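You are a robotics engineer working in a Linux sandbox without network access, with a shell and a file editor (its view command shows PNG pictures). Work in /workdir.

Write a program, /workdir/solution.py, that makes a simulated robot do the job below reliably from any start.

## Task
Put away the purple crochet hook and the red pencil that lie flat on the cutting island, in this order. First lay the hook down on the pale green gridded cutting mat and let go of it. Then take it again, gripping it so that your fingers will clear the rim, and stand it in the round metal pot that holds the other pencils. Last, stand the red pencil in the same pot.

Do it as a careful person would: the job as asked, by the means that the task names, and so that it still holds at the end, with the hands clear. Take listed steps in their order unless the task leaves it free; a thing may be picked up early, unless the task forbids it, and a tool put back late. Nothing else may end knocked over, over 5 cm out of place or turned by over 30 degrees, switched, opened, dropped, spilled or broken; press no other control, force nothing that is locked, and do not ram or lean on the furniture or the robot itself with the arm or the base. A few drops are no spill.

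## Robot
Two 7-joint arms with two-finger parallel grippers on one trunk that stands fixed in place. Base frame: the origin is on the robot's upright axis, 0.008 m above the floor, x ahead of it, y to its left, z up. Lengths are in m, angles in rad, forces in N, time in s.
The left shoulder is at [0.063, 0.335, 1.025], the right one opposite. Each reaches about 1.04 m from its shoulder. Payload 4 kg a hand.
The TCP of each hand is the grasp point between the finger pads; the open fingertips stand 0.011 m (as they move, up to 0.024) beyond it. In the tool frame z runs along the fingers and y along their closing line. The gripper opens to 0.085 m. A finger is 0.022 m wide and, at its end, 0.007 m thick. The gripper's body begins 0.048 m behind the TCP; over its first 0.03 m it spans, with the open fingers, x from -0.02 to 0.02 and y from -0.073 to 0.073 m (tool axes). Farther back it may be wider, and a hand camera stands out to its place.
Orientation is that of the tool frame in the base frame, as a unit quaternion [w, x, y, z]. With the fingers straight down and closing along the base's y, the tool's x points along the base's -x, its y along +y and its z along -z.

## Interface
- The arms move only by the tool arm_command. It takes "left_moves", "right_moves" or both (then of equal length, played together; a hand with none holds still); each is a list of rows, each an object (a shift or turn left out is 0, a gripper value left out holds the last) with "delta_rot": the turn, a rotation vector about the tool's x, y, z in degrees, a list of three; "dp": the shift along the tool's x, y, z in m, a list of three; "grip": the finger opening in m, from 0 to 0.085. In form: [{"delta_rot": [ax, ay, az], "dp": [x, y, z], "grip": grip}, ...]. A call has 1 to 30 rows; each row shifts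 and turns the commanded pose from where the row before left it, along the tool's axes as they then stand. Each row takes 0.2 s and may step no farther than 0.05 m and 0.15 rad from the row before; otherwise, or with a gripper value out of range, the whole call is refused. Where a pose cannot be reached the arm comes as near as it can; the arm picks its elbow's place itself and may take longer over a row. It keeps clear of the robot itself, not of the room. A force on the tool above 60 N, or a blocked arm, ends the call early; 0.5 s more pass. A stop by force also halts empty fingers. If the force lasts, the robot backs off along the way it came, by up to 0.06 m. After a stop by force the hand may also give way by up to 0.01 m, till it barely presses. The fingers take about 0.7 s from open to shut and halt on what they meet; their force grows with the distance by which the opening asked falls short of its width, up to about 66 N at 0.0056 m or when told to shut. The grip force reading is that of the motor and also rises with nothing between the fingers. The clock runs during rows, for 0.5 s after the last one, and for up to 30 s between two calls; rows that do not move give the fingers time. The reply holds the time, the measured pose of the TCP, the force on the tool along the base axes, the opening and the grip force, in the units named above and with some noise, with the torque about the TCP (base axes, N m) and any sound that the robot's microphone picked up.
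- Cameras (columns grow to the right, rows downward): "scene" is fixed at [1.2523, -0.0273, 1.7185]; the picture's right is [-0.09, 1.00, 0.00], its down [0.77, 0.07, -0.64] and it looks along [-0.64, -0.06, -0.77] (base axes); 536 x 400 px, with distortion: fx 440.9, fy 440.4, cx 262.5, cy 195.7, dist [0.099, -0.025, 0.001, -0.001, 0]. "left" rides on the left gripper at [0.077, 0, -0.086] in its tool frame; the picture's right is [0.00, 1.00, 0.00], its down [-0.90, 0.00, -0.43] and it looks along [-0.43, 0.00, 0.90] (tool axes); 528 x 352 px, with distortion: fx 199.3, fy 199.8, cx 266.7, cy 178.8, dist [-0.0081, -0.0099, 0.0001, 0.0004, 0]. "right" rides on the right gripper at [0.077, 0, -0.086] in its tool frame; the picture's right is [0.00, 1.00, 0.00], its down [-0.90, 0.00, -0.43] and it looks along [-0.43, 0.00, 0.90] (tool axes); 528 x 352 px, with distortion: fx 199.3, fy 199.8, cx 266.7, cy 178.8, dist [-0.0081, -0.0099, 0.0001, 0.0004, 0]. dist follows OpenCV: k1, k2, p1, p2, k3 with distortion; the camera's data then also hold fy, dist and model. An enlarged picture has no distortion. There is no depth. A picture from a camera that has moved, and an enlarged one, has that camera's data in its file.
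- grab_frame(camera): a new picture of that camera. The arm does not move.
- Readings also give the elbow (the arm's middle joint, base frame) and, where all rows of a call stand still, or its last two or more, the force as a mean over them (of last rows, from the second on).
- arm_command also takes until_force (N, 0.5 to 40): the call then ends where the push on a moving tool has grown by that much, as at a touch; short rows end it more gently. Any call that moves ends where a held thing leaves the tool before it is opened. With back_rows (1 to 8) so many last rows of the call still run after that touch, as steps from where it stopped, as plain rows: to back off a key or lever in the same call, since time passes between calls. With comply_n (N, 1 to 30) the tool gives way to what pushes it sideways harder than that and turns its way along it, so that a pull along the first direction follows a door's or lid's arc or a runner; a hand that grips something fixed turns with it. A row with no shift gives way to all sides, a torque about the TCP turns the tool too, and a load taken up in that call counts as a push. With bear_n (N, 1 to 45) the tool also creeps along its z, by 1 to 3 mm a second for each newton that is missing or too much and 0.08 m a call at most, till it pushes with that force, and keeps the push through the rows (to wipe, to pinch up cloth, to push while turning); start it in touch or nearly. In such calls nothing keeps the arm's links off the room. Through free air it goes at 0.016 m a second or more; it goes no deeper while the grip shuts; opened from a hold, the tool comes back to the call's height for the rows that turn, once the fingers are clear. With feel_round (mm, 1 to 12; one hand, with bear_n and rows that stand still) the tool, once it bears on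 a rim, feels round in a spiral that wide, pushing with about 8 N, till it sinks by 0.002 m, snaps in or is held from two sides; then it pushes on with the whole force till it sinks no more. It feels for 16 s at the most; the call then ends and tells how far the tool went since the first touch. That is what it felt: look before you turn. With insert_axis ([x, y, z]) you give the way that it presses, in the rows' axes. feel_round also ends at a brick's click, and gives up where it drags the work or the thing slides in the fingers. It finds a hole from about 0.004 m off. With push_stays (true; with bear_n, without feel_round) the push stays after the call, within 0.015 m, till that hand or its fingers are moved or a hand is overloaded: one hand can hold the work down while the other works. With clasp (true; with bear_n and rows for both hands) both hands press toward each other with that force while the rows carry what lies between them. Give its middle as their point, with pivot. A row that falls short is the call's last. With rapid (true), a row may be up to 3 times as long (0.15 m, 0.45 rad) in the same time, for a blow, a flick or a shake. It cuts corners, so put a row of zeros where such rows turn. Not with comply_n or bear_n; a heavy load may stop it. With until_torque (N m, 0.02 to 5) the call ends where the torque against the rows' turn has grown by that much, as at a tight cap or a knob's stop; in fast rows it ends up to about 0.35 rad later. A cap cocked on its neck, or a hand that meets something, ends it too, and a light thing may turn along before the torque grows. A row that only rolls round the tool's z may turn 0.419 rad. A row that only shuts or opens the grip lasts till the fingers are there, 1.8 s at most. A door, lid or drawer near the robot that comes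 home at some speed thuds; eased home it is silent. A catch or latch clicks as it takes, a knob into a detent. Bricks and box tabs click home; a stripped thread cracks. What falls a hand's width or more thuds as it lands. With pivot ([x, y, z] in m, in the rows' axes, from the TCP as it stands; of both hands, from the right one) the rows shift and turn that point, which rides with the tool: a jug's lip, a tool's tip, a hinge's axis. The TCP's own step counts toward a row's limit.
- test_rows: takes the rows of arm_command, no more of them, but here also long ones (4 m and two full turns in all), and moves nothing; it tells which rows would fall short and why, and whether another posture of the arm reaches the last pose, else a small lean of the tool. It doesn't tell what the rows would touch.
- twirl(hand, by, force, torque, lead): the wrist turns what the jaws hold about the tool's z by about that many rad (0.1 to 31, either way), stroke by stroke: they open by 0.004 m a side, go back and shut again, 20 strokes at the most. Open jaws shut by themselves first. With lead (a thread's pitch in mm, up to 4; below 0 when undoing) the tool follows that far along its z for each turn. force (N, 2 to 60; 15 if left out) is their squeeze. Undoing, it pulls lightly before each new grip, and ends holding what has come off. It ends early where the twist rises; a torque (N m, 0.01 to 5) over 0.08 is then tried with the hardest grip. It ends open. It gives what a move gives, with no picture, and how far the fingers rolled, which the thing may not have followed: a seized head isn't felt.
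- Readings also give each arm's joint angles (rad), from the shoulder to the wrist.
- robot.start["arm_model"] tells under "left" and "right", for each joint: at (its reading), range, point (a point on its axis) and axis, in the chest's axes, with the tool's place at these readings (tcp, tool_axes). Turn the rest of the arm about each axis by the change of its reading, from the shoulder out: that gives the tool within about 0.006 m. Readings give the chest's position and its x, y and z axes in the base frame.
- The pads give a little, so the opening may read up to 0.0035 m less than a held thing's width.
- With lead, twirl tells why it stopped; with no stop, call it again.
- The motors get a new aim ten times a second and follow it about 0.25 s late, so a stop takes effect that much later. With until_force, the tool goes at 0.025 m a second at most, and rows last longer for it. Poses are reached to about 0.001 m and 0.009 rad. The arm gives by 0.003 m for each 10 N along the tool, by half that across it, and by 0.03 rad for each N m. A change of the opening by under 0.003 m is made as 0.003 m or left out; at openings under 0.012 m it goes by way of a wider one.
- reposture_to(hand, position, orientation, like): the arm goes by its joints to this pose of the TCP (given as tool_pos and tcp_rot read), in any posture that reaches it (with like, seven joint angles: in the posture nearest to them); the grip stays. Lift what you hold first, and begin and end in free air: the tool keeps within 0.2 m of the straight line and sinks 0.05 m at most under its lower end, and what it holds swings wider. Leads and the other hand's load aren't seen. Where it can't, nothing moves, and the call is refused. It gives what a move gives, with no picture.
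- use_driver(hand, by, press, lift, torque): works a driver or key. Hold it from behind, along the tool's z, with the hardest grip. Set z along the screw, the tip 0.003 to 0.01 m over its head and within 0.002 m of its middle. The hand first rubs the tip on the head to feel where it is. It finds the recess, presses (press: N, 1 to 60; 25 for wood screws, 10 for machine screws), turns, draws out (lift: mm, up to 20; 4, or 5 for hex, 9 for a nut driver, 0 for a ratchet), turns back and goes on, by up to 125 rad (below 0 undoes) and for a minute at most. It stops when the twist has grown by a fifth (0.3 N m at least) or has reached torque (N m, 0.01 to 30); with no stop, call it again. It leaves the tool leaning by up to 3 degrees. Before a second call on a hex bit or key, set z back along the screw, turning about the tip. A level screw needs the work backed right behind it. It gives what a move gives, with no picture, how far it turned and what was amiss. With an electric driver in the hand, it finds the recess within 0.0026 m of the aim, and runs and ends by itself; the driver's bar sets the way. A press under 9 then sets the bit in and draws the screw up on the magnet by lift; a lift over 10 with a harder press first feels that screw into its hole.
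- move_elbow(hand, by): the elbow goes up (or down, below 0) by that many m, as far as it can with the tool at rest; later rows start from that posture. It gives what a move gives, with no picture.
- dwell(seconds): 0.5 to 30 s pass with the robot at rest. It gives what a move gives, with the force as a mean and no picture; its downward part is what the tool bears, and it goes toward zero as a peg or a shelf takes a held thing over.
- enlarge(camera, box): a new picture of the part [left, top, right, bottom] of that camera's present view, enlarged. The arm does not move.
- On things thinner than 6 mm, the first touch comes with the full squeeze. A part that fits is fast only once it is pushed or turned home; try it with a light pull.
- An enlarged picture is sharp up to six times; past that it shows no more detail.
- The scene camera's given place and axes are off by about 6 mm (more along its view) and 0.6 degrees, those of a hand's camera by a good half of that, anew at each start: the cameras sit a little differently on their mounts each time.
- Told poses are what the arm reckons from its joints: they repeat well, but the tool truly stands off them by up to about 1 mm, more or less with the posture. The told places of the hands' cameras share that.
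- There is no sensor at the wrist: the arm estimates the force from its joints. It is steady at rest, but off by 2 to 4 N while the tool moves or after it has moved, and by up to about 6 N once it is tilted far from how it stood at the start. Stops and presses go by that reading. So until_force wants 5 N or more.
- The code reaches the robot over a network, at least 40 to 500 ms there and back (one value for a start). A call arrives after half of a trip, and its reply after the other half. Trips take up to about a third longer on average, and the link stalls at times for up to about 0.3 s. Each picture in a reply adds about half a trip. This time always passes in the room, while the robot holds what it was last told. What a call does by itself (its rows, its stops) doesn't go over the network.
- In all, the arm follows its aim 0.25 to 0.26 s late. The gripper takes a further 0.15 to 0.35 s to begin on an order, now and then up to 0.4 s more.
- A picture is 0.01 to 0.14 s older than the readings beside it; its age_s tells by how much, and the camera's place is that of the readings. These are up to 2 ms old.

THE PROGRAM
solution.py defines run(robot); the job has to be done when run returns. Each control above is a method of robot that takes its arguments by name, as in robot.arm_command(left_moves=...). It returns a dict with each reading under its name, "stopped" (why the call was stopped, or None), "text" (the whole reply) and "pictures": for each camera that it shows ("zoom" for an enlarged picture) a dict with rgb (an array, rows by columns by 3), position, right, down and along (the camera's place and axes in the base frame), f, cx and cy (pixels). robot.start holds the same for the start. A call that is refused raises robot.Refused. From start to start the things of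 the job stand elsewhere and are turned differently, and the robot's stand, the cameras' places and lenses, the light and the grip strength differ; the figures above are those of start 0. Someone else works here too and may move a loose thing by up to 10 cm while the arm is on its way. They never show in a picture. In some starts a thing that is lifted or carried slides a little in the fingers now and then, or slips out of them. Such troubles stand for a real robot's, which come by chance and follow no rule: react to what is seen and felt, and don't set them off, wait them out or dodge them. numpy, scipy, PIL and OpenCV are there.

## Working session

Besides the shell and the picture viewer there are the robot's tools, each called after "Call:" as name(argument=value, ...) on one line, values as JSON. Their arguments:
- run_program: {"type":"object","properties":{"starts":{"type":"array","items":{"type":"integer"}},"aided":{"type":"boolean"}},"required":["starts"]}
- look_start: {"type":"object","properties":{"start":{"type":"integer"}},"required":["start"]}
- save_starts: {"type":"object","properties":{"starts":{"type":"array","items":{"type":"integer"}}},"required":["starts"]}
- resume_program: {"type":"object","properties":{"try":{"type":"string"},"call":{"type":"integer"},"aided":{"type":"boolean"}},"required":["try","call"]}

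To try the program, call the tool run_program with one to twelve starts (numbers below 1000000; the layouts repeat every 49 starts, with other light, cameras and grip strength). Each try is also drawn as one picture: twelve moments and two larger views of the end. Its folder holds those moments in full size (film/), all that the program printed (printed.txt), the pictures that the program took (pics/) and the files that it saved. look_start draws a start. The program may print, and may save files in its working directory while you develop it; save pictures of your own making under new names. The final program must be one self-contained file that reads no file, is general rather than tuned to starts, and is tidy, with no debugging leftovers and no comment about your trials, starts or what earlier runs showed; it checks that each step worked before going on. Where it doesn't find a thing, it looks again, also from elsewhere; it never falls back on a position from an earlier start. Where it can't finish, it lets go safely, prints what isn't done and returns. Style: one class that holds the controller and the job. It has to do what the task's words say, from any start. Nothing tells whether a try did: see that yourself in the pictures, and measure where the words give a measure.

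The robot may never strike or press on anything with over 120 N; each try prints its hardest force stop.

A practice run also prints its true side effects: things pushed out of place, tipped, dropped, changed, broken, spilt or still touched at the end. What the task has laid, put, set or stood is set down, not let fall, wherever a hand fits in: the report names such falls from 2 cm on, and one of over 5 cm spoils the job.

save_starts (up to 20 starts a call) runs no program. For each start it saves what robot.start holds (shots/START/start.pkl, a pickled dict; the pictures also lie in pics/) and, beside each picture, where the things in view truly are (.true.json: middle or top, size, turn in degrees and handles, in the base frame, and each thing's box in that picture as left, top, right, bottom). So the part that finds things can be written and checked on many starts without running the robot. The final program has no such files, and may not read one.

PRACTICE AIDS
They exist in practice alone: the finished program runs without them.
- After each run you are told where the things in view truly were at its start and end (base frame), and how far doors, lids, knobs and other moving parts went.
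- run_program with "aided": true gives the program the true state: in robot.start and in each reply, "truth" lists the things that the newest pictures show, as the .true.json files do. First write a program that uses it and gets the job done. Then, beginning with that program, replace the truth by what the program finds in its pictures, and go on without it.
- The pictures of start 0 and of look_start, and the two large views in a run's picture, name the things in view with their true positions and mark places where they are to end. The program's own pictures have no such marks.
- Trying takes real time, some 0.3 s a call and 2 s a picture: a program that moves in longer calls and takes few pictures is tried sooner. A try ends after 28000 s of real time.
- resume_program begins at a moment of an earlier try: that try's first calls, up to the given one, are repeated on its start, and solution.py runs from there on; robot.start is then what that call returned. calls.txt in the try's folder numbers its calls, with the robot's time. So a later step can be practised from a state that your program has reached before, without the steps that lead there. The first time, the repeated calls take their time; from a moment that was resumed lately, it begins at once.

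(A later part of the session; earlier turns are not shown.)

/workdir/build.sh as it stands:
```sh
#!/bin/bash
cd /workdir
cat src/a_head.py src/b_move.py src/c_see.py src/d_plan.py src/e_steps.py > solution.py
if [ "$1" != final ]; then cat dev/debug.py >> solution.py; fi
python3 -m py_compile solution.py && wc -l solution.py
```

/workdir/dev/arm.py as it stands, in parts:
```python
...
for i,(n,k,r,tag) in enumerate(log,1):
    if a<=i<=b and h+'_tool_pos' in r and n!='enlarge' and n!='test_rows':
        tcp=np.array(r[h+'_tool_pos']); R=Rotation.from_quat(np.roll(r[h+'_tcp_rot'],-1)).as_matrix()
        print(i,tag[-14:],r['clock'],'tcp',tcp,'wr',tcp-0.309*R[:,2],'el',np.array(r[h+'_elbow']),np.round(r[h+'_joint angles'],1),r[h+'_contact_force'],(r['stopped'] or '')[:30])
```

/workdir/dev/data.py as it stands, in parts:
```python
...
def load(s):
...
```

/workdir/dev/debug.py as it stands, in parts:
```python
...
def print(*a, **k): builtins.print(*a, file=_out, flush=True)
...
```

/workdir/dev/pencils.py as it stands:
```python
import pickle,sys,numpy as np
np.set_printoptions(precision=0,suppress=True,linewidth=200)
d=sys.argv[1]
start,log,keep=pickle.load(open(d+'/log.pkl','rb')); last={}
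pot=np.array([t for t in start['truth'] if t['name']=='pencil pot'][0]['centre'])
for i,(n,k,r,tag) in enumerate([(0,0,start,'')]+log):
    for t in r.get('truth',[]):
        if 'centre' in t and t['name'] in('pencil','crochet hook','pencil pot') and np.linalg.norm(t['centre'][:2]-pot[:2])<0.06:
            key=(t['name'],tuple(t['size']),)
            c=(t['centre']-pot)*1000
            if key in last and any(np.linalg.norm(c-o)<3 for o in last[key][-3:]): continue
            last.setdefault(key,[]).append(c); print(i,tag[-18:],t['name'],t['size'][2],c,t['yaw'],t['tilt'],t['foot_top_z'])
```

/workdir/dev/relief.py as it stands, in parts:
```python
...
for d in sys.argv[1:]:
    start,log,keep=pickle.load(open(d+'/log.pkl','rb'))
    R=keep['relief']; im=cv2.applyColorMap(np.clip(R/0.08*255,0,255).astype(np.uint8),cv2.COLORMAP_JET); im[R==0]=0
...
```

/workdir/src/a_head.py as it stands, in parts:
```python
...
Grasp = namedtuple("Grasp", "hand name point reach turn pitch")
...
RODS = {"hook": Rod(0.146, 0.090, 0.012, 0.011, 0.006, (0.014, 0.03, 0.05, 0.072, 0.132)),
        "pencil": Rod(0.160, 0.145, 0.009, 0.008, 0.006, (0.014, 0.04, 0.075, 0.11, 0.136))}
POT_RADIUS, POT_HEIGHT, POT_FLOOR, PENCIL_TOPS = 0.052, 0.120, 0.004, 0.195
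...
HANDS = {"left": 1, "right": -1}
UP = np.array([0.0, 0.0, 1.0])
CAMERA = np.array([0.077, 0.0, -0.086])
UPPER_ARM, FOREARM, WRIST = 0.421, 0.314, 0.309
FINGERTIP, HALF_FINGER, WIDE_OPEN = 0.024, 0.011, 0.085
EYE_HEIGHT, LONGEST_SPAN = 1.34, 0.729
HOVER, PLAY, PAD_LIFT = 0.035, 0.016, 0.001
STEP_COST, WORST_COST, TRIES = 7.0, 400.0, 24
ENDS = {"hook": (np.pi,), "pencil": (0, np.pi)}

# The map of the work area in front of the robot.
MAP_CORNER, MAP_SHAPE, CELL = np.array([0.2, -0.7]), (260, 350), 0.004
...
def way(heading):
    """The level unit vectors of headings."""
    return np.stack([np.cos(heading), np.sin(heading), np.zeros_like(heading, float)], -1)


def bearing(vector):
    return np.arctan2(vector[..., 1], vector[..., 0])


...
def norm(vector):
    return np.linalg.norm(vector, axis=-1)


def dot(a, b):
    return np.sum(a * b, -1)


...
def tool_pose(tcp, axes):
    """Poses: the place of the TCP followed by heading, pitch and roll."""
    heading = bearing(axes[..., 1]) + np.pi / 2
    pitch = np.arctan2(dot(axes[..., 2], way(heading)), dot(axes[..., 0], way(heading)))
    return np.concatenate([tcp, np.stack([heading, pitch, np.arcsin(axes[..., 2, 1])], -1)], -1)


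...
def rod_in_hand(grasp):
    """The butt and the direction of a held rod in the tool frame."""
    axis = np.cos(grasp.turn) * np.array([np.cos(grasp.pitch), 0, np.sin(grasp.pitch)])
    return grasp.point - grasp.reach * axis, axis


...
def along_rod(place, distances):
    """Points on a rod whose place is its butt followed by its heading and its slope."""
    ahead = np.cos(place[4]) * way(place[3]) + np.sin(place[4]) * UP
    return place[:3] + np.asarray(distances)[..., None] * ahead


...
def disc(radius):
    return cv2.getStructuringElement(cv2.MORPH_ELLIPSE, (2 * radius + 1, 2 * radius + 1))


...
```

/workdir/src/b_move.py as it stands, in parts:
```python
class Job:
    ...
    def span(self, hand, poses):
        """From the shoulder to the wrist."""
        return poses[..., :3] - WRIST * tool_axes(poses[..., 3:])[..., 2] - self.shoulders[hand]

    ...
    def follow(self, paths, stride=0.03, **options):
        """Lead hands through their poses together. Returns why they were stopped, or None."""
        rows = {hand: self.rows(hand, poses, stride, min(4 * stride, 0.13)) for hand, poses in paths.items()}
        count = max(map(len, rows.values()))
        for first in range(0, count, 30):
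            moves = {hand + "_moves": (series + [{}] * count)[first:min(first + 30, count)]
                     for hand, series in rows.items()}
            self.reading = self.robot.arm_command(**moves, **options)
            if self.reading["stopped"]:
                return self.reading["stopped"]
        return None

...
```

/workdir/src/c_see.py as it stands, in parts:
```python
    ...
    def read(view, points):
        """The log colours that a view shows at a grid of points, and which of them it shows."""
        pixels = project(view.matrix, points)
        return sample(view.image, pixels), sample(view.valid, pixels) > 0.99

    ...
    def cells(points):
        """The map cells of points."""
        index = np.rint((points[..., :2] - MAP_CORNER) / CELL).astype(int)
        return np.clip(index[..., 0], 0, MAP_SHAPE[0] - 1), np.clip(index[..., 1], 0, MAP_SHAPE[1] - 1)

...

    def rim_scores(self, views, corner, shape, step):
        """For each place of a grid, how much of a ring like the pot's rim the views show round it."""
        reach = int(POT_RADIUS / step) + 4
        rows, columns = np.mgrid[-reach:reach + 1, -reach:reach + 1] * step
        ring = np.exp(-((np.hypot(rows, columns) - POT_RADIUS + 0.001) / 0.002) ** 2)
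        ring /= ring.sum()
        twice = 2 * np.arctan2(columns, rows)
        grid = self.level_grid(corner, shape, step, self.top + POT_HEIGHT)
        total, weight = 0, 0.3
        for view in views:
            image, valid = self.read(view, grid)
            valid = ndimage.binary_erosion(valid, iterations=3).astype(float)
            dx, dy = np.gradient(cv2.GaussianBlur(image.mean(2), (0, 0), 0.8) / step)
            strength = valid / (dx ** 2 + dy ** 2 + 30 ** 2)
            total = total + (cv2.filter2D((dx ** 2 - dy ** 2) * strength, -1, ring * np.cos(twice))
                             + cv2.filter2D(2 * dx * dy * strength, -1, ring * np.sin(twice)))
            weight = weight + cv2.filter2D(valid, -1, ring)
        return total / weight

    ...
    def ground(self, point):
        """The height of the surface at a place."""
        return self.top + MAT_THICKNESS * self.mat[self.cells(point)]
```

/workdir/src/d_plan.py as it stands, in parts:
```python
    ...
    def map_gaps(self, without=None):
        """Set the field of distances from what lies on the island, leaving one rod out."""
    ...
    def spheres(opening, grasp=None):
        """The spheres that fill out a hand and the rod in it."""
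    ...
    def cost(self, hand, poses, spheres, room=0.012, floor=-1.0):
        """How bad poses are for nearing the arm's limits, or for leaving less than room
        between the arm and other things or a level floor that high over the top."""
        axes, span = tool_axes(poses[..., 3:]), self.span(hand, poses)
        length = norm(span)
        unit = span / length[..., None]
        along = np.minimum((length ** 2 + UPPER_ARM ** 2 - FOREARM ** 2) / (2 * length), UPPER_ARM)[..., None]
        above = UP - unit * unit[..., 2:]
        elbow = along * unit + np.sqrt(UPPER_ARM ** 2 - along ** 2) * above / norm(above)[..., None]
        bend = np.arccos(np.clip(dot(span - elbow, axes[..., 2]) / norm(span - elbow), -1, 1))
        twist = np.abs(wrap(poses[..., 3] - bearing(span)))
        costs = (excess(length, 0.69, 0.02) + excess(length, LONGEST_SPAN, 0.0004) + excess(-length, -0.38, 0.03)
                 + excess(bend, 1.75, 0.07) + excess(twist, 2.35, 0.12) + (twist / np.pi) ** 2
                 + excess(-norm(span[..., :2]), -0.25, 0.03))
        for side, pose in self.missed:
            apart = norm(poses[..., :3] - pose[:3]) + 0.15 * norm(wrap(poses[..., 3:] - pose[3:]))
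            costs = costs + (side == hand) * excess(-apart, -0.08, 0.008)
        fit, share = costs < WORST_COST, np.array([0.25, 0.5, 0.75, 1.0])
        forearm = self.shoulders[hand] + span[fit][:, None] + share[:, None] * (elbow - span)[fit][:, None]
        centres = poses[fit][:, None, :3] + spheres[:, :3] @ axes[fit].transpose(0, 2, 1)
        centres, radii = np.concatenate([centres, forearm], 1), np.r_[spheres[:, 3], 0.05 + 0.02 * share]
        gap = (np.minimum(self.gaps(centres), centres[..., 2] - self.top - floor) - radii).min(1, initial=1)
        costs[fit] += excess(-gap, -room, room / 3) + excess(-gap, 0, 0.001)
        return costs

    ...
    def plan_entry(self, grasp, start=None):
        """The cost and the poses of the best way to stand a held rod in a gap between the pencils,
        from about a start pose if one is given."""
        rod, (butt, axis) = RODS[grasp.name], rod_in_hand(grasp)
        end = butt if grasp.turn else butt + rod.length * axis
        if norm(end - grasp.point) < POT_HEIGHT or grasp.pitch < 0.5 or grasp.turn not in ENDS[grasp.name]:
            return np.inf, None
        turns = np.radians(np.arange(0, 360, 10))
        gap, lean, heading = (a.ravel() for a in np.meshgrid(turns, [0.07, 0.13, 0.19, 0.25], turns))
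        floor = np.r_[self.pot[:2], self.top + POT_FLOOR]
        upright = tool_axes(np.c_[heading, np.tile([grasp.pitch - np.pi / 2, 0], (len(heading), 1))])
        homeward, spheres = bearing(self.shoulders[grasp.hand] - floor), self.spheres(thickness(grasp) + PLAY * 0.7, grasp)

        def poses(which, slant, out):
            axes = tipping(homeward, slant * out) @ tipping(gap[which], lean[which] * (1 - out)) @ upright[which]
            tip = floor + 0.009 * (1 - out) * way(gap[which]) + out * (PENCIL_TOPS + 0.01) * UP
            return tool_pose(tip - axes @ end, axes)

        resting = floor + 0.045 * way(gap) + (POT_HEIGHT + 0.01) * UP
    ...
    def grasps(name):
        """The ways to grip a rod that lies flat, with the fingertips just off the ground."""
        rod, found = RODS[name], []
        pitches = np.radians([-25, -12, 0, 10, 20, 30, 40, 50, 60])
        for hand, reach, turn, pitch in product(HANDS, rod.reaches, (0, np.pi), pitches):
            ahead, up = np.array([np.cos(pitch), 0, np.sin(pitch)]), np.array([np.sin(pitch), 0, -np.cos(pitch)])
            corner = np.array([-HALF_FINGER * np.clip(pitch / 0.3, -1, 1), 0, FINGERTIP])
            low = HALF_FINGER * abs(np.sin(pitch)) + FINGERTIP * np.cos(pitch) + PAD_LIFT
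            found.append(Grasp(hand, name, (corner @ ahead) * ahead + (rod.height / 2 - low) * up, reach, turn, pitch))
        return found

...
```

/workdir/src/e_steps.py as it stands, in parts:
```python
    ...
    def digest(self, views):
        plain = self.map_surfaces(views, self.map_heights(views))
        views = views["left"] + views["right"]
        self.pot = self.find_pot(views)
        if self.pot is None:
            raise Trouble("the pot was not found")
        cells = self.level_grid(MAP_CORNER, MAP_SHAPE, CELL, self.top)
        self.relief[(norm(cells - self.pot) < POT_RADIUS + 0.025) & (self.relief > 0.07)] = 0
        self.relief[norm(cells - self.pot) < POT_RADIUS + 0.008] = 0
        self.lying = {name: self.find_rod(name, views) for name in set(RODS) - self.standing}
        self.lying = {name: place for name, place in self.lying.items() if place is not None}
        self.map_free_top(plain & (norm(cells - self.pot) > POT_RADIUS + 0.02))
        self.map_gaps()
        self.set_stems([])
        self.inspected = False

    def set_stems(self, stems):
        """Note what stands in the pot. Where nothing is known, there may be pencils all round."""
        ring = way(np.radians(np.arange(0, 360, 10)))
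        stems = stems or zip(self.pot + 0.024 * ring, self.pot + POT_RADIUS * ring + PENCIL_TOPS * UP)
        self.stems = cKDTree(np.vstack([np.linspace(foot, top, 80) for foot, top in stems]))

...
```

View /workdir/view/a.png

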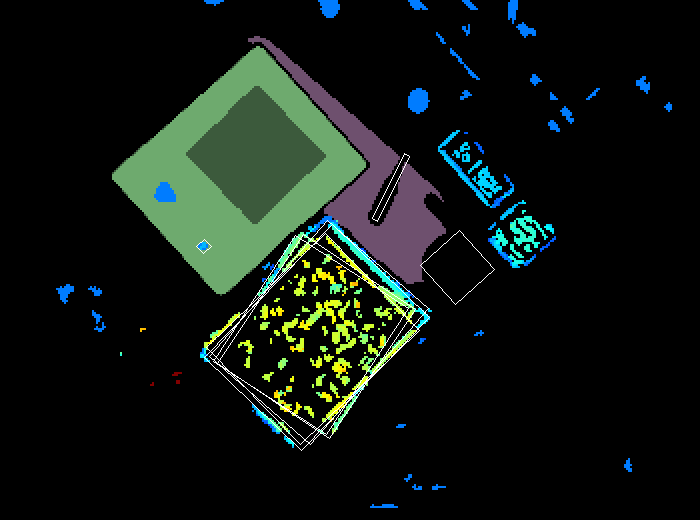

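```bash
cd /workdir && cat > dev/swivel.py <<'E'
import pickle,sys,glob,numpy as np
from scipy.spatial.transform import Rotation
np.set_printoptions(precision=2,suppress=True,linewidth=200)
D=[]
for d in glob.glob('runs/0[01]*'):
    try: start,log,keep=pickle.load(open(d+'/log.pkl','rb'))
    except Exception: continue
    for i,l in enumerate(log,1):
        r=l[2]
        if l[0]!='arm_command': continue
        for h,s in (('left',1),('right',-1)):
            tcp=np.array(r[h+'_tool_pos']); R=Rotation.from_quat(np.roll(r[h+'_tcp_rot'],-1)).as_matrix()
            if tcp[2]>1.2: continue
            S=np.array([0.063,0.335*s,1.025]); w=tcp-0.309*R[:,2]-S; u=w/np.linalg.norm(w); e=np.array(r[h+'_elbow'])-S
            up=np.array([0,0,1])-u*u[2]; up/=np.linalg.norm(up); lf=np.cross(up,u)
            D.append((s*np.degrees(np.arctan2(e@lf,e@up)),s*np.degrees(np.arctan2(w[1],w[0])),np.linalg.norm(w),s*R[:,2]@lf,R[:,2]@up,np.linalg.norm(e-u*(e@u)),r[h+'_joint angles'][0]*s,s))
D=np.array(D); print(len(D),np.percentile(D[:,0],[1,5,25,50,75,95,99]))
import matplotlib; matplotlib.use('Agg'); import matplotlib.pyplot as p
f,a=p.subplots(1,3,figsize=(12,3.6))
for k,j,n in zip(a,(1,2,3),('bearing','len','tool side')): k.scatter(D[:,j],D[:,0],c=D[:,7],s=6,cmap='coolwarm'); k.set_xlabel(n); k.grid()
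p.tight_layout(); p.savefig('view/a.png',dpi=80)
E
python3 dev/swivel.py
```

```text
594 [-49.1  -34.     1.06  29.47  60.47  84.74  89.68]Traceback (most recent call last):
  File "/workdir/dev/swivel.py", line 18, in <module>
    import matplotlib; matplotlib.use('Agg'); import matplotlib.pyplot as p
    ^^^^^^^^^^^^^^^^^
ModuleNotFoundError: No module named 'matplotlib'
```

```bash
cd /workdir && sed -i '/^import matplotlib/,$d' dev/swivel.py && cat >> dev/swivel.py <<'E'
for lo,hi in ((-90,-30),(-30,-15),(-15,0),(0,15),(15,60)):
    for a,b in ((-1,-0.4),(-0.4,0.0),(0,0.4),(0.4,1)):
        m=(D[:,1]>lo)&(D[:,1]<=hi)&(D[:,3]>a)&(D[:,3]<=b)
        if m.sum(): print('bearing',lo,hi,'side',a,b,m.sum(),np.percentile(D[m,0],[0,10,50,90,100]).round())
A=np.c_[np.ones(len(D)),D[:,1:5]]; c=np.linalg.lstsq(A,D[:,0],rcond=None)[0]; print(c,np.std(A@c-D[:,0]))
E
python3 dev/swivel.py
```

```text
594 [-49.1  -34.     1.06  29.47  60.47  84.74  89.68]
bearing -90 -30 side -0.4 0.0 30 [-4. -3.  7. 21. 22.]
bearing -90 -30 side 0 0.4 6 [-9. -9. -9. -8. -8.]
bearing -90 -30 side 0.4 1 33 [-1. -1. 19. 31. 33.]
bearing -30 -15 side -1 -0.4 80 [-37. -30.  62.  67.  68.]
bearing -30 -15 side -0.4 0.0 54 [-49.  -9.  19.  39.  41.]
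bearing -30 -15 side 0 0.4 118 [-52. -45.  28.  78.  91.]
bearing -30 -15 side 0.4 1 17 [-37. -37.  -6.  26.  27.]
bearing -15 0 side -1 -0.4 122 [-34.  -2.  47.  79.  90.]
bearing -15 0 side -0.4 0.0 50 [ 7. 11. 31. 84. 87.]
bearing -15 0 side 0 0.4 52 [-26. -23.   9.  75.  90.]
bearing -15 0 side 0.4 1 1 [7. 7. 7. 7. 7.]
bearing 0 15 side -1 -0.4 18 [-16. -15.  76.  90.  90.]
bearing 0 15 side -0.4 0.0 8 [45. 45. 45. 46. 47.]
bearing 15 60 side -1 -0.4 5 [2. 2. 2. 2. 2.]
[ 14.17  -0.05  82.45 -20.05  68.5 ] 28.30515352772444
```

```bash
cd /workdir && for s in 2 22 0 16; do echo == $s; python3 dev/pencils.py runs/010_start$s | tail -n +8 | grep -v travel | cut -c1-110; done; python3 - <<'E'
import pickle,glob,numpy as np
np.set_printoptions(precision=2,suppress=True,linewidth=200)
for s in range(0,30,1):
    try: st=pickle.load(open(f'shots/{s}/start.pkl','rb'))
    except Exception: continue
    p=st['pictures']['scene']
    if s%3==0: print(s,np.array(p['position']),np.array(p['along']),round(p['f']))
E
```

```text
== 2
76 /stand crochet hook 0.011 [-11.  19.  34.] -141.0 96 [0.953, 1.099]
77 /stand/touch crochet hook 0.011 [-11.  18.  17.] -141.0 96 [0.936, 1.082]
78 /stand crochet hook 0.011 [-18.  25.  15.] -138.0 107 [0.936, 1.079]
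110 /stand pencil 0.16 [-19. -28.  36.] -20.0 168 [0.949, 1.107]
111 /stand pencil 0.16 [-17. -26.  38.] -20.0 167 [0.951, 1.109]
111 /stand pencil 0.16 [34. 16. 24.] 176.0 8 [0.936, 1.096]
112 /stand/touch pencil 0.16 [-18. -26.  22.] -20.0 167 [0.935, 1.093]
113 /stand pencil 0.16 [-15. -29.  21.] -21.0 165 [0.935, 1.092]
114 /stand pencil 0.16 [ 4. -5.  8.] -36.0 143 [0.934, 1.066]
114 /stand pencil 0.16 [34. 16. 24.] 176.0 8 [0.936, 1.096]
== 22
330 /pick/touch pencil 0.176 [20. 32. 32.] -49.0 9 [0.928, 1.104]
330 /pick/touch pencil 0.168 [ 29. -19.  27.] -50.0 14 [0.928, 1.094]
330 /pick/touch pencil pot 0.12 [-3.  0.  0.] -49.0 0 [0.924, 1.044]
330 /pick/touch pencil 0.176 [ 13. -34.  31.] -50.0 14 [0.928, 1.102]
334 /pick pencil 0.16 [-39.  14.  24.] -49.0 8 [0.928, 1.088]
334 /pick pencil 0.168 [-37. -19.  28.] -49.0 9 [0.928, 1.096]
375 /stand pencil 0.16 [ -8. -28.  37.] 49.0 171 [0.941, 1.101]
377 /stand/touch pencil 0.16 [ -7. -28.  24.] 50.0 171 [0.928, 1.088]
377 /stand/touch pencil 0.16 [-39.  14.  24.] -49.0 8 [0.928, 1.088]
378 /stand pencil 0.16 [-2. -3.  9.] 32.0 143 [0.925, 1.06]
== 0
== 16
71 /stand crochet hook 0.011 [-16. -17.  36.] -151.0 84 [0.948, 1.095]
72 /stand/touch crochet hook 0.011 [-16. -17.  18.] -151.0 84 [0.93, 1.077]
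73 /stand crochet hook 0.011 [-21. -17.  17.] -124.0 90 [0.93, 1.076]
74 /stand crochet hook 0.011 [-24. -20.  16.] -120.0 90 [0.93, 1.074]
120 /stand pencil 0.16 [ 28. -16.  38.] 20.0 167 [0.944, 1.103]
122 /stand/touch pencil 0.16 [ 28. -14.  23.] 21.0 167 [0.929, 1.088]
122 /stand/touch pencil 0.16 [-17.  34.  24.] -92.0 8 [0.93, 1.09]
123 /stand pencil 0.16 [ 31. -14.  22.] 21.0 165 [0.929, 1.087]
124 /stand pencil 0.16 [ 26. -21.  23.] 24.0 167 [0.929, 1.088]
0 [ 1.25 -0.03  1.72] [-0.64 -0.06 -0.77] 441
3 [ 1.12 -0.46  1.7 ] [-0.5   0.45 -0.74] 394
6 [1.22 0.44 1.69] [-0.53 -0.52 -0.67] 534
9 [1.1  0.3  1.79] [-0.49 -0.3  -0.82] 517
12 [ 0.85 -0.6   1.78] [-0.23  0.56 -0.8 ] 469
15 [0.98 0.32 1.75] [-0.42 -0.38 -0.82] 418
18 [ 0.99 -0.68  1.65] [-0.4   0.63 -0.66] 494
21 [ 1.33 -0.71  1.86] [-0.54  0.53 -0.66] 534
24 [1.04 0.25 1.75] [-0.47 -0.35 -0.81] 477
27 [ 1.28 -0.04  1.71] [-0.64  0.13 -0.75] 346Traceback (most recent call last):
  File "/workdir/dev/pencils.py", line 5, in <module>
    pot=np.array([t for t in start['truth'] if t['name']=='pencil pot'][0]['centre'])
                 ~~~~~~~~~~~~~~~~~~~~~~~~~~~~~~~~~~~~~~~~~~~~~~~~~~~~~~~~~^^^^^^^^^^
KeyError: 'centre'
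```

```bash
cd /workdir && sed -n '108,116p' runs/010_start2/calls.txt | cut -c1-120; cat > solution.py <<'E'
import numpy as np
from scipy.spatial.transform import Rotation
def run(robot):
    r=robot.start; h='right'
    def show(tag,r):
        T=[(t['centre'],t['tilt'],t['foot_top_z']) for t in r.get('truth',[]) if t['name']=='pencil' and t['size'][2]==0.16 and t['tilt']>25]
        print(tag,r['clock'],r[h+'_contact_force'],r[h+'_grip_width'],T)
    show('start',r)
    r=robot.arm_command(right_moves=[{'grip':0.02}]); show('open',r)
    for i in range(3): r=robot.dwell(seconds=3); show('dwell',r)
    r=robot.arm_command(right_moves=[{'grip':0.035}]); show('open',r)
    for i in range(3): r=robot.dwell(seconds=5); show('dwell',r)
E
```

```text
108 206.1 s arm_command
109 206.2 s enlarge
110 211.6 s arm_command
111 212.4 s arm_command
112 215.9 s arm_command
113 217.1 s arm_command
114 220.0 s arm_command
115 220.7 s arm_command
116 221.1 s test_rows
```

Call:
resume_program(try="010_start2", call=112, aided=true)

```text
start 2: the program ran to its end; ended at 246 s after 8 calls; force stops 0; side effects: none; picture: runs/011_start2/film.png
truly, at the start (base frame, m): crochet hook middle [0.775, -0.017, 0.937], turned 178.0 degrees; cutting mat top [0.774, -0.314, 0.935], turned 176.0 degrees; pencil middle [0.671, 0.073, 0.936], turned 178.0 degrees; thread tangle middle [0.548, -0.16, 0.939], turned -121.0 degrees; pin box middle [0.564, 0.019, 0.944], turned 176.0 degrees; marking chalk middle [0.638, -0.248, 0.939], turned -164.0 degrees; thread catcher middle [0.617, 0.256, 0.803], turned 176.0 degrees; pencil middle [0.696, 0.142, 1.022], turned 176.0 degrees; thread tangle middle [0.537, -0.42, 0.939], turned -119.0 degrees; pencil middle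 [0.695, 0.12, 1.019], turned 176.0 degrees; thimble middle [0.615, -0.364, 0.946], turned 176.0 degrees; pencil middle [0.742, 0.167, 1.02], turned 176.0 degrees; pencil middle [0.737, 0.091, 1.024], turned 176.0 degrees; pencil pot middle [0.731, 0.129, 0.992], turned 176.0 degrees; pencil middle [0.765, 0.145, 1.016], turned 176.0 degrees; pencil middle [0.764, 0.109, 1.027], turned 177.0 degrees
truly, at the end (base frame, m): crochet hook middle [0.713, 0.155, 1.007], turned -137.0 degrees; cutting mat top [0.774, -0.314, 0.935], turned 176.0 degrees; pencil middle [0.719, 0.104, 1.011], turned -41.0 degrees; pencil middle [0.737, 0.091, 1.024], turned 177.0 degrees; pencil middle [0.696, 0.12, 1.019], turned 176.0 degrees; pencil middle [0.764, 0.109, 1.027], turned 177.0 degrees; pencil middle [0.696, 0.142, 1.022], turned 176.0 degrees; pencil pot middle [0.731, 0.13, 0.992], turned 176.0 degrees; pencil middle [0.765, 0.145, 1.016], turned 176.0 degrees; pencil middle [0.742, 0.167, 1.02], turned 176.0 degrees; pin box middle [0.564, 0.019, 0.944], turned 176.0 degrees; thread catcher middle [0.617, 0.256, 0.803], turned 176.0 degrees; thread tangle middle [0.548, -0.16, 0.939], turned -121.0 degrees; marking chalk middle [0.638, -0.248, 0.939], turned -164.0 degrees; pattern portfolio middle [1.027, 0.025, 0.968], turned -169.0 degrees; pattern portfolio middle [1.017, 0.023, 0.938], turned -177.0 degrees
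truly, parts that move: near island drawer slides from 0 (shut) to 312 (open) mm: 0 at the start, 0 to 0 on the way, 0 at the end
start 215.9 [1.6, -5.2, 1.2] 0.0089 [([0.713, 0.103, 1.014], 167, [0.935, 1.093])]
open 217.2 [1.8, -4.9, 0.2] 0.0196 [([0.716, 0.1, 1.013], 165, [0.935, 1.092])]
dwell 220.8 [1.7, -4.9, 0.1] 0.0196 [([0.716, 0.1, 1.013], 165, [0.935, 1.092])]
dwell 224.3 [1.8, -4.9, 0.2] 0.0196 [([0.716, 0.1, 1.013], 165, [0.935, 1.092])]
dwell 227.9 [1.9, -5.0, 0.2] 0.0196 [([0.716, 0.1, 1.013], 165, [0.935, 1.092])]
open 229.1 [1.8, -5.0, 0.2] 0.0348 [([0.719, 0.104, 1.011], 159, [0.934, 1.087])]
dwell 234.6 [1.8, -4.9, 0.3] 0.0348 [([0.719, 0.104, 1.011], 159, [0.934, 1.087])]
dwell 240.2 [1.8, -5.0, 0.2] 0.0348 [([0.719, 0.104, 1.011], 159, [0.934, 1.087])]
dwell 245.7 [1.7, -4.9, 0.2] 0.0348 [([0.719, 0.104, 1.011], 159, [0.934, 1.087])]
```

```bash
cd /workdir && cat dev/t9.py && python3 - <<'E'
import re
def sub(f,a,b):
    s=open(f).read(); assert s.count(a)==1,(f,a,s.count(a)); open(f,'w').write(s.replace(a,b))
sub('src/a_head.py','ENDS = {"hook": (np.pi,), "pencil": (0, np.pi)}\n','')
sub('src/a_head.py','0.11, 0.136))}','0.11, 0.138))}')
sub('src/a_head.py','UPPER_ARM, FOREARM, WRIST = 0.421, 0.314, 0.309\n','UPPER_ARM, FOREARM, WRIST = 0.421, 0.314, 0.309\nELBOW_SWIVELS = np.radians([0, -50, 45, 90])[:, None]\n')
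sub('src/d_plan.py','''        along = np.minimum((length ** 2 + UPPER_ARM ** 2 - FOREARM ** 2) / (2 * length), UPPER_ARM)[..., None]
        above = UP - unit * unit[..., 2:]
        elbow = along * unit + np.sqrt(UPPER_ARM ** 2 - along ** 2) * above / norm(above)[..., None]
        bend = np.arccos(np.clip(dot(span - elbow, axes[..., 2]) / norm(span - elbow), -1, 1))
''','''        along = np.minimum((length ** 2 + UPPER_ARM ** 2 - FOREARM ** 2) / (2 * length), UPPER_ARM)[..., None]
        left = np.sqrt(UPPER_ARM ** 2 - along ** 2) * way(bearing(span) + np.pi / 2)
        forearms = ((along * unit - span)[..., None, :] + np.cos(ELBOW_SWIVELS) * np.cross(unit, left)[..., None, :]
                    + HANDS[hand] * np.sin(ELBOW_SWIVELS) * left[..., None, :])
        bend = np.arccos(np.clip(-dot(forearms[..., 0, :], axes[..., 2]) / norm(forearms[..., 0, :]), -1, 1))
''')
sub('src/d_plan.py','''        fit, share = costs < WORST_COST, np.array([0.25, 0.5, 0.75, 1.0])
        forearm = self.shoulders[hand] + span[fit][:, None] + share[:, None] * (elbow - span)[fit][:, None]
        centres = poses[fit][:, None, :3] + spheres[:, :3] @ axes[fit].transpose(0, 2, 1)
        centres, radii = np.concatenate([centres, forearm], 1), np.r_[spheres[:, 3], 0.05 + 0.02 * share]
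''','''        fit, shares = costs < WORST_COST, np.array([0.25, 0.5, 0.75, 1.0])
        centres = [poses[fit][:, None, :3] + spheres[:, :3] @ axes[fit].transpose(0, 2, 1)]
        centres += [self.shoulders[hand] + span[fit][:, None] + share * forearms[fit] for share in shares]
        centres = np.concatenate(centres, 1)
        radii = np.r_[spheres[:, 3], np.repeat(0.05 + 0.015 * shares, len(ELBOW_SWIVELS))]
''')
sub('src/d_plan.py','''        rod, (butt, axis) = RODS[grasp.name], rod_in_hand(grasp)
        end = butt if grasp.turn else butt + rod.length * axis
        if norm(end - grasp.point) < POT_HEIGHT or grasp.pitch < 0.5 or grasp.turn not in ENDS[grasp.name]:
            return np.inf, None
''','''        if grasp.reach < POT_HEIGHT or grasp.pitch < 0.3 or not grasp.turn:
            return np.inf, None
''')
sub('src/d_plan.py','''            tip = floor + 0.009 * (1 - out) * way(gap[which]) + out * (PENCIL_TOPS + 0.01) * UP
            return tool_pose(tip - axes @ end, axes)
''','''            butt = floor + 0.009 * (1 - out) * way(gap[which]) + out * (PENCIL_TOPS + 0.01) * UP
            return tool_pose(butt - axes @ rod_in_hand(grasp)[0], axes)
''')
sub('src/d_plan.py','''            found.append(Grasp(hand, name, (corner @ ahead) * ahead + (rod.height / 2 - low) * up, reach, turn, pitch))
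''','''            point = (corner @ ahead) * ahead + (rod.height / 2 - low) * up
            sight = point + np.cos(turn) * (rod.body / 2 - reach) * ahead - HOVER * up - CAMERA
            if np.arctan2(-sight[0], sight[2]) < 0.96:
                found.append(Grasp(hand, name, point, reach, turn, pitch))
''')
sub('src/d_plan.py','''"""The ways to grip a rod that lies flat, with the fingertips just off the ground."""''','''"""The ways to grip a rod that lies flat, with the fingertips just off the ground, in which
        the hand doesn't hide the rod from its camera on the way down."""''')
sub('src/e_steps.py','''        self.map_gaps()
        self.set_stems([])''','''        self.fill_relief()
        self.map_gaps()
        self.set_stems([])''')
sub('src/c_see.py','''    def rim_scores(''','''    def fill_relief(self):
        """Fill in tall things between their edges, except where the top is known to be clear."""
        tall = np.where(self.relief > 0.025, self.relief, 0).astype(np.float32)
        filled = cv2.dilate(cv2.morphologyEx(tall, cv2.MORPH_CLOSE, disc(25)), disc(2))
        clear = np.zeros(MAP_SHAPE, bool)
        for name, place in self.lying.items():
            clear[self.cells(along_rod(place, np.arange(0, RODS[name].length, CELL / 2)))] = True
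        clear = ndimage.binary_dilation(clear, disc(5)) | self.mat | self.free
        self.relief = np.maximum(self.relief, filled * ~clear)

    def rim_scores(''')
E
./build.sh final && time python3 dev/t9.py 2>&1 | cut -c1-200
```

```text
from off import *
from base import pose
exec(''.join(open('src/'+f).read() for f in ('a_head.py','b_move.py','c_see.py','d_plan.py','e_steps.py')))
class R: pass
ims=[]
for s in ([int(a) for a in sys.argv[1:]] or STARTS):
    L,T=load(s); r=R(); r.start=L[0][1]; j=Job(r); V={}
    def sh(tag,h): return [(r['pictures']['zoom'],(*pose(r['state'],h),r['state'][h+'_grip_width'])) for n,r in L if r.get('tag')==(tag,h)]
    for h in HANDS:
        shots=sh('survey',h); j.calibrate(h,shots); V[h]=[j.view(h,*x) for x in shots]
    def mh(v):
        flat,j.top,j.relief=pickle.load(open(f'dev/h{s}.pkl','rb')); return flat
    j.map_heights=mh; j.digest(V)
    PV=[j.view(h,*x) for h in HANDS for x in sh('pot',h)]
    j.pot=j.find_pot(PV,j.pot); j.set_stems(j.find_pencils(PV))
    o=[]
    for n in RODS: j.find_standing(n,PV); o.append(round(float(j.debug),2))
    print("START",s,o,{n:(np.round(1000*(along_rod(p,RODS[n].length/2)-T[n][0]),1),p[4]) for n,p in j.lying.items()})
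    im=np.zeros((*MAP_SHAPE,3),np.uint8); im[j.free]=(70,70,70); im[j.mat]=(120,60,60); im[j.bare]=(60,130,60)
    H=j.relief; c=cv2.applyColorMap(np.clip(H/0.12*255,0,255).astype(np.uint8),cv2.COLORMAP_TURBO); im[H>0]=c[H>0]
    im=cv2.resize(im,None,fx=2,fy=2,interpolation=0)
    px=lambda q:(int((q[1]-MAP_CORNER[1])/CELL*2+1),int((q[0]-MAP_CORNER[0])/CELL*2+1))
    cv2.circle(im,px(j.pot),26,(255,255,255))
    for n in RODS:
        col=(255,80,200) if n=='hook' else (60,60,255)
        for k in range(4):
            t0=time.time(); p=j.lying[n]
            cv2.arrowedLine(im,px(p),px(along_rod(p,RODS[n].length)),col,2)
            try: g,roll=j.choose_grasp(n)
            except Trouble as e: print(e,j.debug); break
            P=j.poses_at(g,p,roll); cv2.line(im,px(P),px(j.span(g.hand,P)+j.shoulders[g.hand]),(0,255,255) if g.hand=='left' else (255,255,0),1)
            cost,path=(np.inf,None) if n in j.awaits_mat else j.plan_entry(g)
            costs,rolls=j.rate_places(g,j.spots,True); b=np.argmin(costs+j.outlook)
            o='  %s %s reach %.3f turn %d pitch %d roll %d cost %.1f then %.1f (%d spots %.1fs)'%(n,g.hand,g.reach,np.degrees(g.turn),np.degrees(g.pitch).round(),np.degrees(roll).round(),*j.debug,len(j.spots),time.time()-t0)
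            if cost<costs[b]+j.outlook[b]:
                sp=j.spheres(RODS[n].width+PLAY*.7,g); G=j.gaps(path[:,None,:3]+sp[:,:3]@tool_axes(path[:,3:]).transpose(0,2,1))-sp[:,3]
                print(o,'-> pot %.1f gap hand %.1f rod %.1f'%(cost,G[:,:-20].min()*1000,G[:,-20:].min()*1000),np.degrees(path[-1,3:]).round()); del j.lying[n]; break
            print(o,'-> lay',j.spots[b].round(2),'roll %d cost %.1f'%(np.degrees(rolls[b]).round(),costs[b]))
            j.lying[n]=j.spots[b]
            if j.mat[j.cells(j.spots[b])]: j.awaits_mat.discard(n)
    ims.append(im[::-1,::-1][70:,90:-80].copy()); cv2.putText(ims[-1],str(s),(3,20),0,0.7,(255,255,255),2)
while len(ims)%3: ims.append(ims[0]*0)
cv2.imwrite('view/a.png',np.vstack([np.hstack(ims[i:i+3]) for i in range(0,len(ims),3)]))
1149 solution.py
START 1 [0.02, 0.3] {'pencil': (array([-1.2,  0.9,  0.9]), np.float64(0.0)), 'hook': (array([-2.1,  0.7,  1.4]), np.float64(0.0))}
  hook right reach 0.050 turn 180 pitch 30 roll 0 cost 0.2 then 17.0 (219 spots 6.0s) -> lay [ 0.79 -0.03  0.93 -1.68  0.  ] roll 10 cost 1.6
  hook right reach 0.132 turn 180 pitch 60 roll 0 cost 0.6 then 5.5 (215 spots 6.4s) -> pot 5.5 gap hand 2.9 rod 9.1 [110. -28.  11.]
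  pencil right reach 0.040 turn 180 pitch 0 roll 0 cost 0.0 then 16.4 (191 spots 5.6s) -> lay [ 0.71 -0.2   0.93  2.24  0.  ] roll 0 cost 0.1
  pencil left reach 0.138 turn 180 pitch 40 roll 0 cost 2.3 then 4.5 (186 spots 6.0s) -> pot 4.5 gap hand 7.4 rod 10.1 [200. -57.   3.]
START 2 [0.07, 0.24] {'pencil': (array([-0.1, -0.4, -1. ]), np.float64(0.0)), 'hook': (array([ 0.6,  1.2, -0.5]), np.float64(0.0))}
  hook right reach 0.072 turn 180 pitch 50 roll 0 cost 3.0 then 13.9 (244 spots 5.6s) -> lay [ 0.85 -0.18  0.94 -3.14  0.  ] roll 0 cost 0.0
  hook left reach 0.132 turn 180 pitch 60 roll 0 cost 0.1 then 4.5 (250 spots 6.9s) -> pot 4.5 gap hand 6.5 rod 9.4 [130. -37.  -1.]
  pencil right reach 0.040 turn 0 pitch 20 roll 0 cost 0.2 then 12.1 (199 spots 4.3s) -> lay [ 0.69 -0.28  0.94 -1.84  0.  ] roll 0 cost 0.4
  pencil right reach 0.138 turn 180 pitch 60 roll 0 cost 0.6 then 2.9 (201 spots 4.1s) -> pot 2.9 gap hand 7.4 rod 8.7 [259. -41.  -9.]
START 7 [0.02, 0.19] {'pencil': (array([4.4, 1.2, 2.5]), np.float64(0.0)), 'hook': (array([1.3, 2.4, 2. ]), np.float64(0.0))}
  hook left reach 0.050 turn 180 pitch 50 roll 0 cost 0.5 then 13.3 (244 spots 4.8s) -> lay [ 0.93 -0.02  0.95  3.11  0.  ] roll 0 cost 0.7
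  hook right reach 0.132 turn 180 pitch 50 roll 0 cost 0.4 then 2.8 (233 spots 5.5s) -> pot 2.8 gap hand 4.6 rod 8.4 [130. -29.   0.]
  pencil right reach 0.138 turn 180 pitch 60 roll 0 cost 4.4 then 1.7 (196 spots 5.7s) -> pot 1.7 gap hand 9.1 rod 9.9 [140. -19.   2.]
START 11 [0.04, 0.19] {'pencil': (array([ 2.9,  1.4, -1.4]), np.float64(0.0)), 'hook': (array([ 1.4,  2.3, -1.9]), np.float64(0.0))}
  hook left reach 0.050 turn 180 pitch 60 roll 0 cost 0.1 then 16.0 (260 spots 8.0s) -> lay [ 1.05  0.21  0.93 -3.14  0.  ] roll 0 cost 0.0
  hook left reach 0.132 turn 180 pitch 60 roll 0 cost 0.0 then 4.5 (251 spots 7.9s) -> pot 4.5 gap hand 5.2 rod 9.1 [ 40. -23.  -0.]
  pencil right reach 0.040 turn 180 pitch -12 roll 0 cost 0.0 then 13.5 (215 spots 7.1s) -> lay [ 0.67 -0.16  0.93  1.55  0.  ] roll 0 cost 0.3
  pencil left reach 0.138 turn 180 pitch 40 roll 0 cost 0.2 then 4.6 (213 spots 6.5s) -> pot 4.6 gap hand 7.1 rod 9.2 [200. -56.   4.]
START 14 [0.02, 0.16] {'pencil': (array([ 1.9, -2.4, -2.4]), np.float64(0.0)), 'hook': (array([ 2.1,  0.2, -1.9]), np.float64(0.0))}
  hook right reach 0.072 turn 0 pitch 30 roll 0 cost 0.0 then 15.2 (231 spots 4.0s) -> lay [ 0.69 -0.34  0.94  1.63  0.  ] roll 0 cost 0.3
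  hook left reach 0.132 turn 180 pitch 50 roll 0 cost 0.1 then 5.6 (230 spots 4.5s) -> pot 5.6 gap hand 4.9 rod 7.5 [120. -33.  -0.]
  pencil right reach 0.075 turn 0 pitch 50 roll 0 cost 0.2 then 14.0 (195 spots 4.3s) -> lay [ 0.68 -0.25  0.94  1.54  0.  ] roll 0 cost 0.3
  pencil left reach 0.138 turn 180 pitch 40 roll 0 cost 0.3 then 5.1 (201 spots 4.3s) -> pot 5.1 gap hand 4.9 rod 10.6 [130. -39.  -2.]
START 16 [0.02, 0.14] {'pencil': (array([ 2.5, -0.8, -2. ]), np.float64(0.0)), 'hook': (array([ 2.8, -3. , -2.5]), np.float64(0.0))}
  hook left reach 0.132 turn 0 pitch 10 roll 0 cost 0.1 then 15.0 (228 spots 7.4s) -> lay [ 0.78  0.24  0.93 -1.75  0.  ] roll -10 cost 2.5
  hook right reach 0.132 turn 180 pitch 60 roll 0 cost 0.1 then 2.9 (229 spots 7.5s) -> pot 2.9 gap hand 4.5 rod 7.4 [120. -26.  10.]
  pencil right reach 0.040 turn 180 pitch -12 roll 0 cost 0.0 then 13.4 (199 spots 6.7s) -> lay [ 0.65 -0.09  0.93  1.85  0.  ] roll 0 cost 0.3
  pencil left reach 0.138 turn 180 pitch 40 roll 0 cost 0.1 then 3.9 (202 spots 6.7s) -> pot 3.9 gap hand 7.7 rod 10.4 [210. -57.   1.]
START 17 [0.06, 0.26] {'pencil': (array([465.1, 726.2,   0.9]), np.float64(0.0)), 'hook': (array([-2.8,  5.5,  1.4]), np.float64(0.0))}
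  hook right reach 0.014 turn 180 pitch 50 roll 0 cost 7.0 then 13.7 (211 spots 4.8s) -> lay [ 0.91 -0.07  0.93 -3.13  0.  ] roll 0 cost 0.0
  hook right reach 0.132 turn 180 pitch 50 roll 0 cost 0.0 then 4.4 (206 spots 5.1s) -> pot 4.4 gap hand 4.7 rod 9.1 [150. -33.   1.]
  pencil left reach 0.138 turn 180 pitch 60 roll 0 cost 0.2 then 2.2 (171 spots 5.1s) -> pot 2.2 gap hand 7.4 rod 8.7 [181. -41.   9.]
START 18 [0.01, 0.28] {'pencil': (array([ 0.9,  0.2, -4.7]), np.float64(0.0)), 'hook': (array([ 1.1,  0.9, -5.2]), np.float64(0.0))}
  hook left reach 0.072 turn 180 pitch 30 roll 0 cost 0.1 then 14.5 (253 spots 4.9s) -> lay [ 0.74 -0.17  0.94  3.08  0.  ] roll 0 cost 0.1
  hook left reach 0.132 turn 180 pitch 50 roll 0 cost 0.1 then 4.8 (249 spots 5.4s) -> pot 4.8 gap hand 4.5 rod 9.5 [120. -47.  -0.]
  pencil right reach 0.075 turn 0 pitch 50 roll 0 cost 0.2 then 12.8 (208 spots 4.5s) -> lay [ 0.67 -0.35  0.93  1.59  0.  ] roll 0 cost 0.4
  pencil left reach 0.138 turn 180 pitch 50 roll 0 cost 0.2 then 3.8 (217 spots 5.7s) -> pot 3.8 gap hand 8.7 rod 10.1 [110. -47.   3.]
START 19 [0.06, 0.25] {'pencil': (array([ 4.3,  1.5, -3.2]), np.float64(0.0)), 'hook': (array([ 0.7,  2.7, -2.7]), np.float64(0.0))}
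  hook right reach 0.030 turn 0 pitch 40 roll 0 cost 0.2 then 18.4 (217 spots 5.0s) -> lay [ 0.78 -0.06  0.93  1.59  0.  ] roll 10 cost 1.9
  hook left reach 0.132 turn 180 pitch 60 roll 0 cost 1.7 then 4.8 (223 spots 5.4s) -> pot 4.8 gap hand 4.9 rod 9.0 [110. -37.   1.]
  pencil left reach 0.138 turn 180 pitch 20 roll 0 cost 2.7 then 8.6 (189 spots 5.2s) -> pot 8.6 gap hand 3.7 rod 10.4 [220. -77.   0.]
START 21 [0.02, 0.08] {'pencil': (array([3.2, 2.6, 0.2]), np.float64(0.0)), 'hook': (array([1.1, 1.2, 0.7]), np.float64(0.0))}
  hook left reach 0.050 turn 0 pitch 0 roll 0 cost 0.2 then 16.2 (208 spots 6.0s) -> lay [0.75 0.07 0.94 1.65 0.  ] roll 10 cost 2.4
  hook left reach 0.132 turn 180 pitch 50 roll 0 cost 0.3 then 3.4 (204 spots 6.7s) -> pot 3.4 gap hand 3.8 rod 8.6 [ 50. -29.   0.]
  pencil right reach 0.040 turn 180 pitch -12 roll 0 cost 0.0 then 15.1 (172 spots 6.7s) -> lay [ 0.64 -0.09  0.94  2.17  0.  ] roll 0 cost 0.2
  pencil left reach 0.138 turn 180 pitch 50 roll 0 cost 0.1 then 3.6 (178 spots 6.1s) -> pot 3.6 gap hand 6.1 rod 10.1 [ 50. -29.   0.]
START 22 [0.01, 0.3] {'pencil': (array([-3.2,  3.2, -0.6]), np.float64(0.0)), 'hook': (array([-1. ,  0.5, -1.1]), np.float64(0.0))}
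  hook left reach 0.014 turn 0 pitch 30 roll 0 cost 1.5 then 27.7 (229 spots 4.4s) -> lay [ 0.79  0.32  0.93 -1.78  0.  ] roll -20 cost 7.4
  hook right reach 0.132 turn 180 pitch 50 roll 0 cost 5.0 then 5.2 (228 spots 4.6s) -> pot 5.2 gap hand 4.3 rod 9.9 [260. -47.   0.]
  pencil right reach 0.014 turn 180 pitch 20 roll 4 cost 15.5 then 38.3 (193 spots 4.1s) -> lay [ 0.88 -0.13  0.93  2.85  0.  ] roll -20 cost 17.6
  pencil right reach 0.138 turn 180 pitch 30 roll 0 cost 0.2 then 5.7 (185 spots 3.8s) -> pot 5.7 gap hand 5.6 rod 11.4 [260. -67.   0.]
START 27 [0.01, 0.15] {'pencil': (array([ 1.7,  2.1, -1.2]), np.float64(0.0)), 'hook': (array([-1.5,  2.4, -1.7]), np.float64(0.0))}
  hook left reach 0.072 turn 180 pitch 20 roll 0 cost 7.9 then 14.9 (268 spots 9.1s) -> lay [0.73 0.17 0.93 1.62 0.  ] roll 0 cost 0.4
  hook left reach 0.132 turn 180 pitch 60 roll 0 cost 1.2 then 4.1 (263 spots 10.5s) -> pot 4.1 gap hand 5.0 rod 8.7 [ 40. -23.  -1.]
  pencil left reach 0.040 turn 180 pitch 0 roll 0 cost 0.0 then 12.5 (239 spots 10.0s) -> lay [0.66 0.   0.93 2.28 0.  ] roll 0 cost 0.0
  pencil left reach 0.138 turn 180 pitch 40 roll 0 cost 0.0 then 4.3 (233 spots 10.6s) -> pot 4.3 gap hand 7.4 rod 10.2 [210. -57.   3.]
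real	5m33.199s
user	4m59.776s
sys	0m12.274s
```

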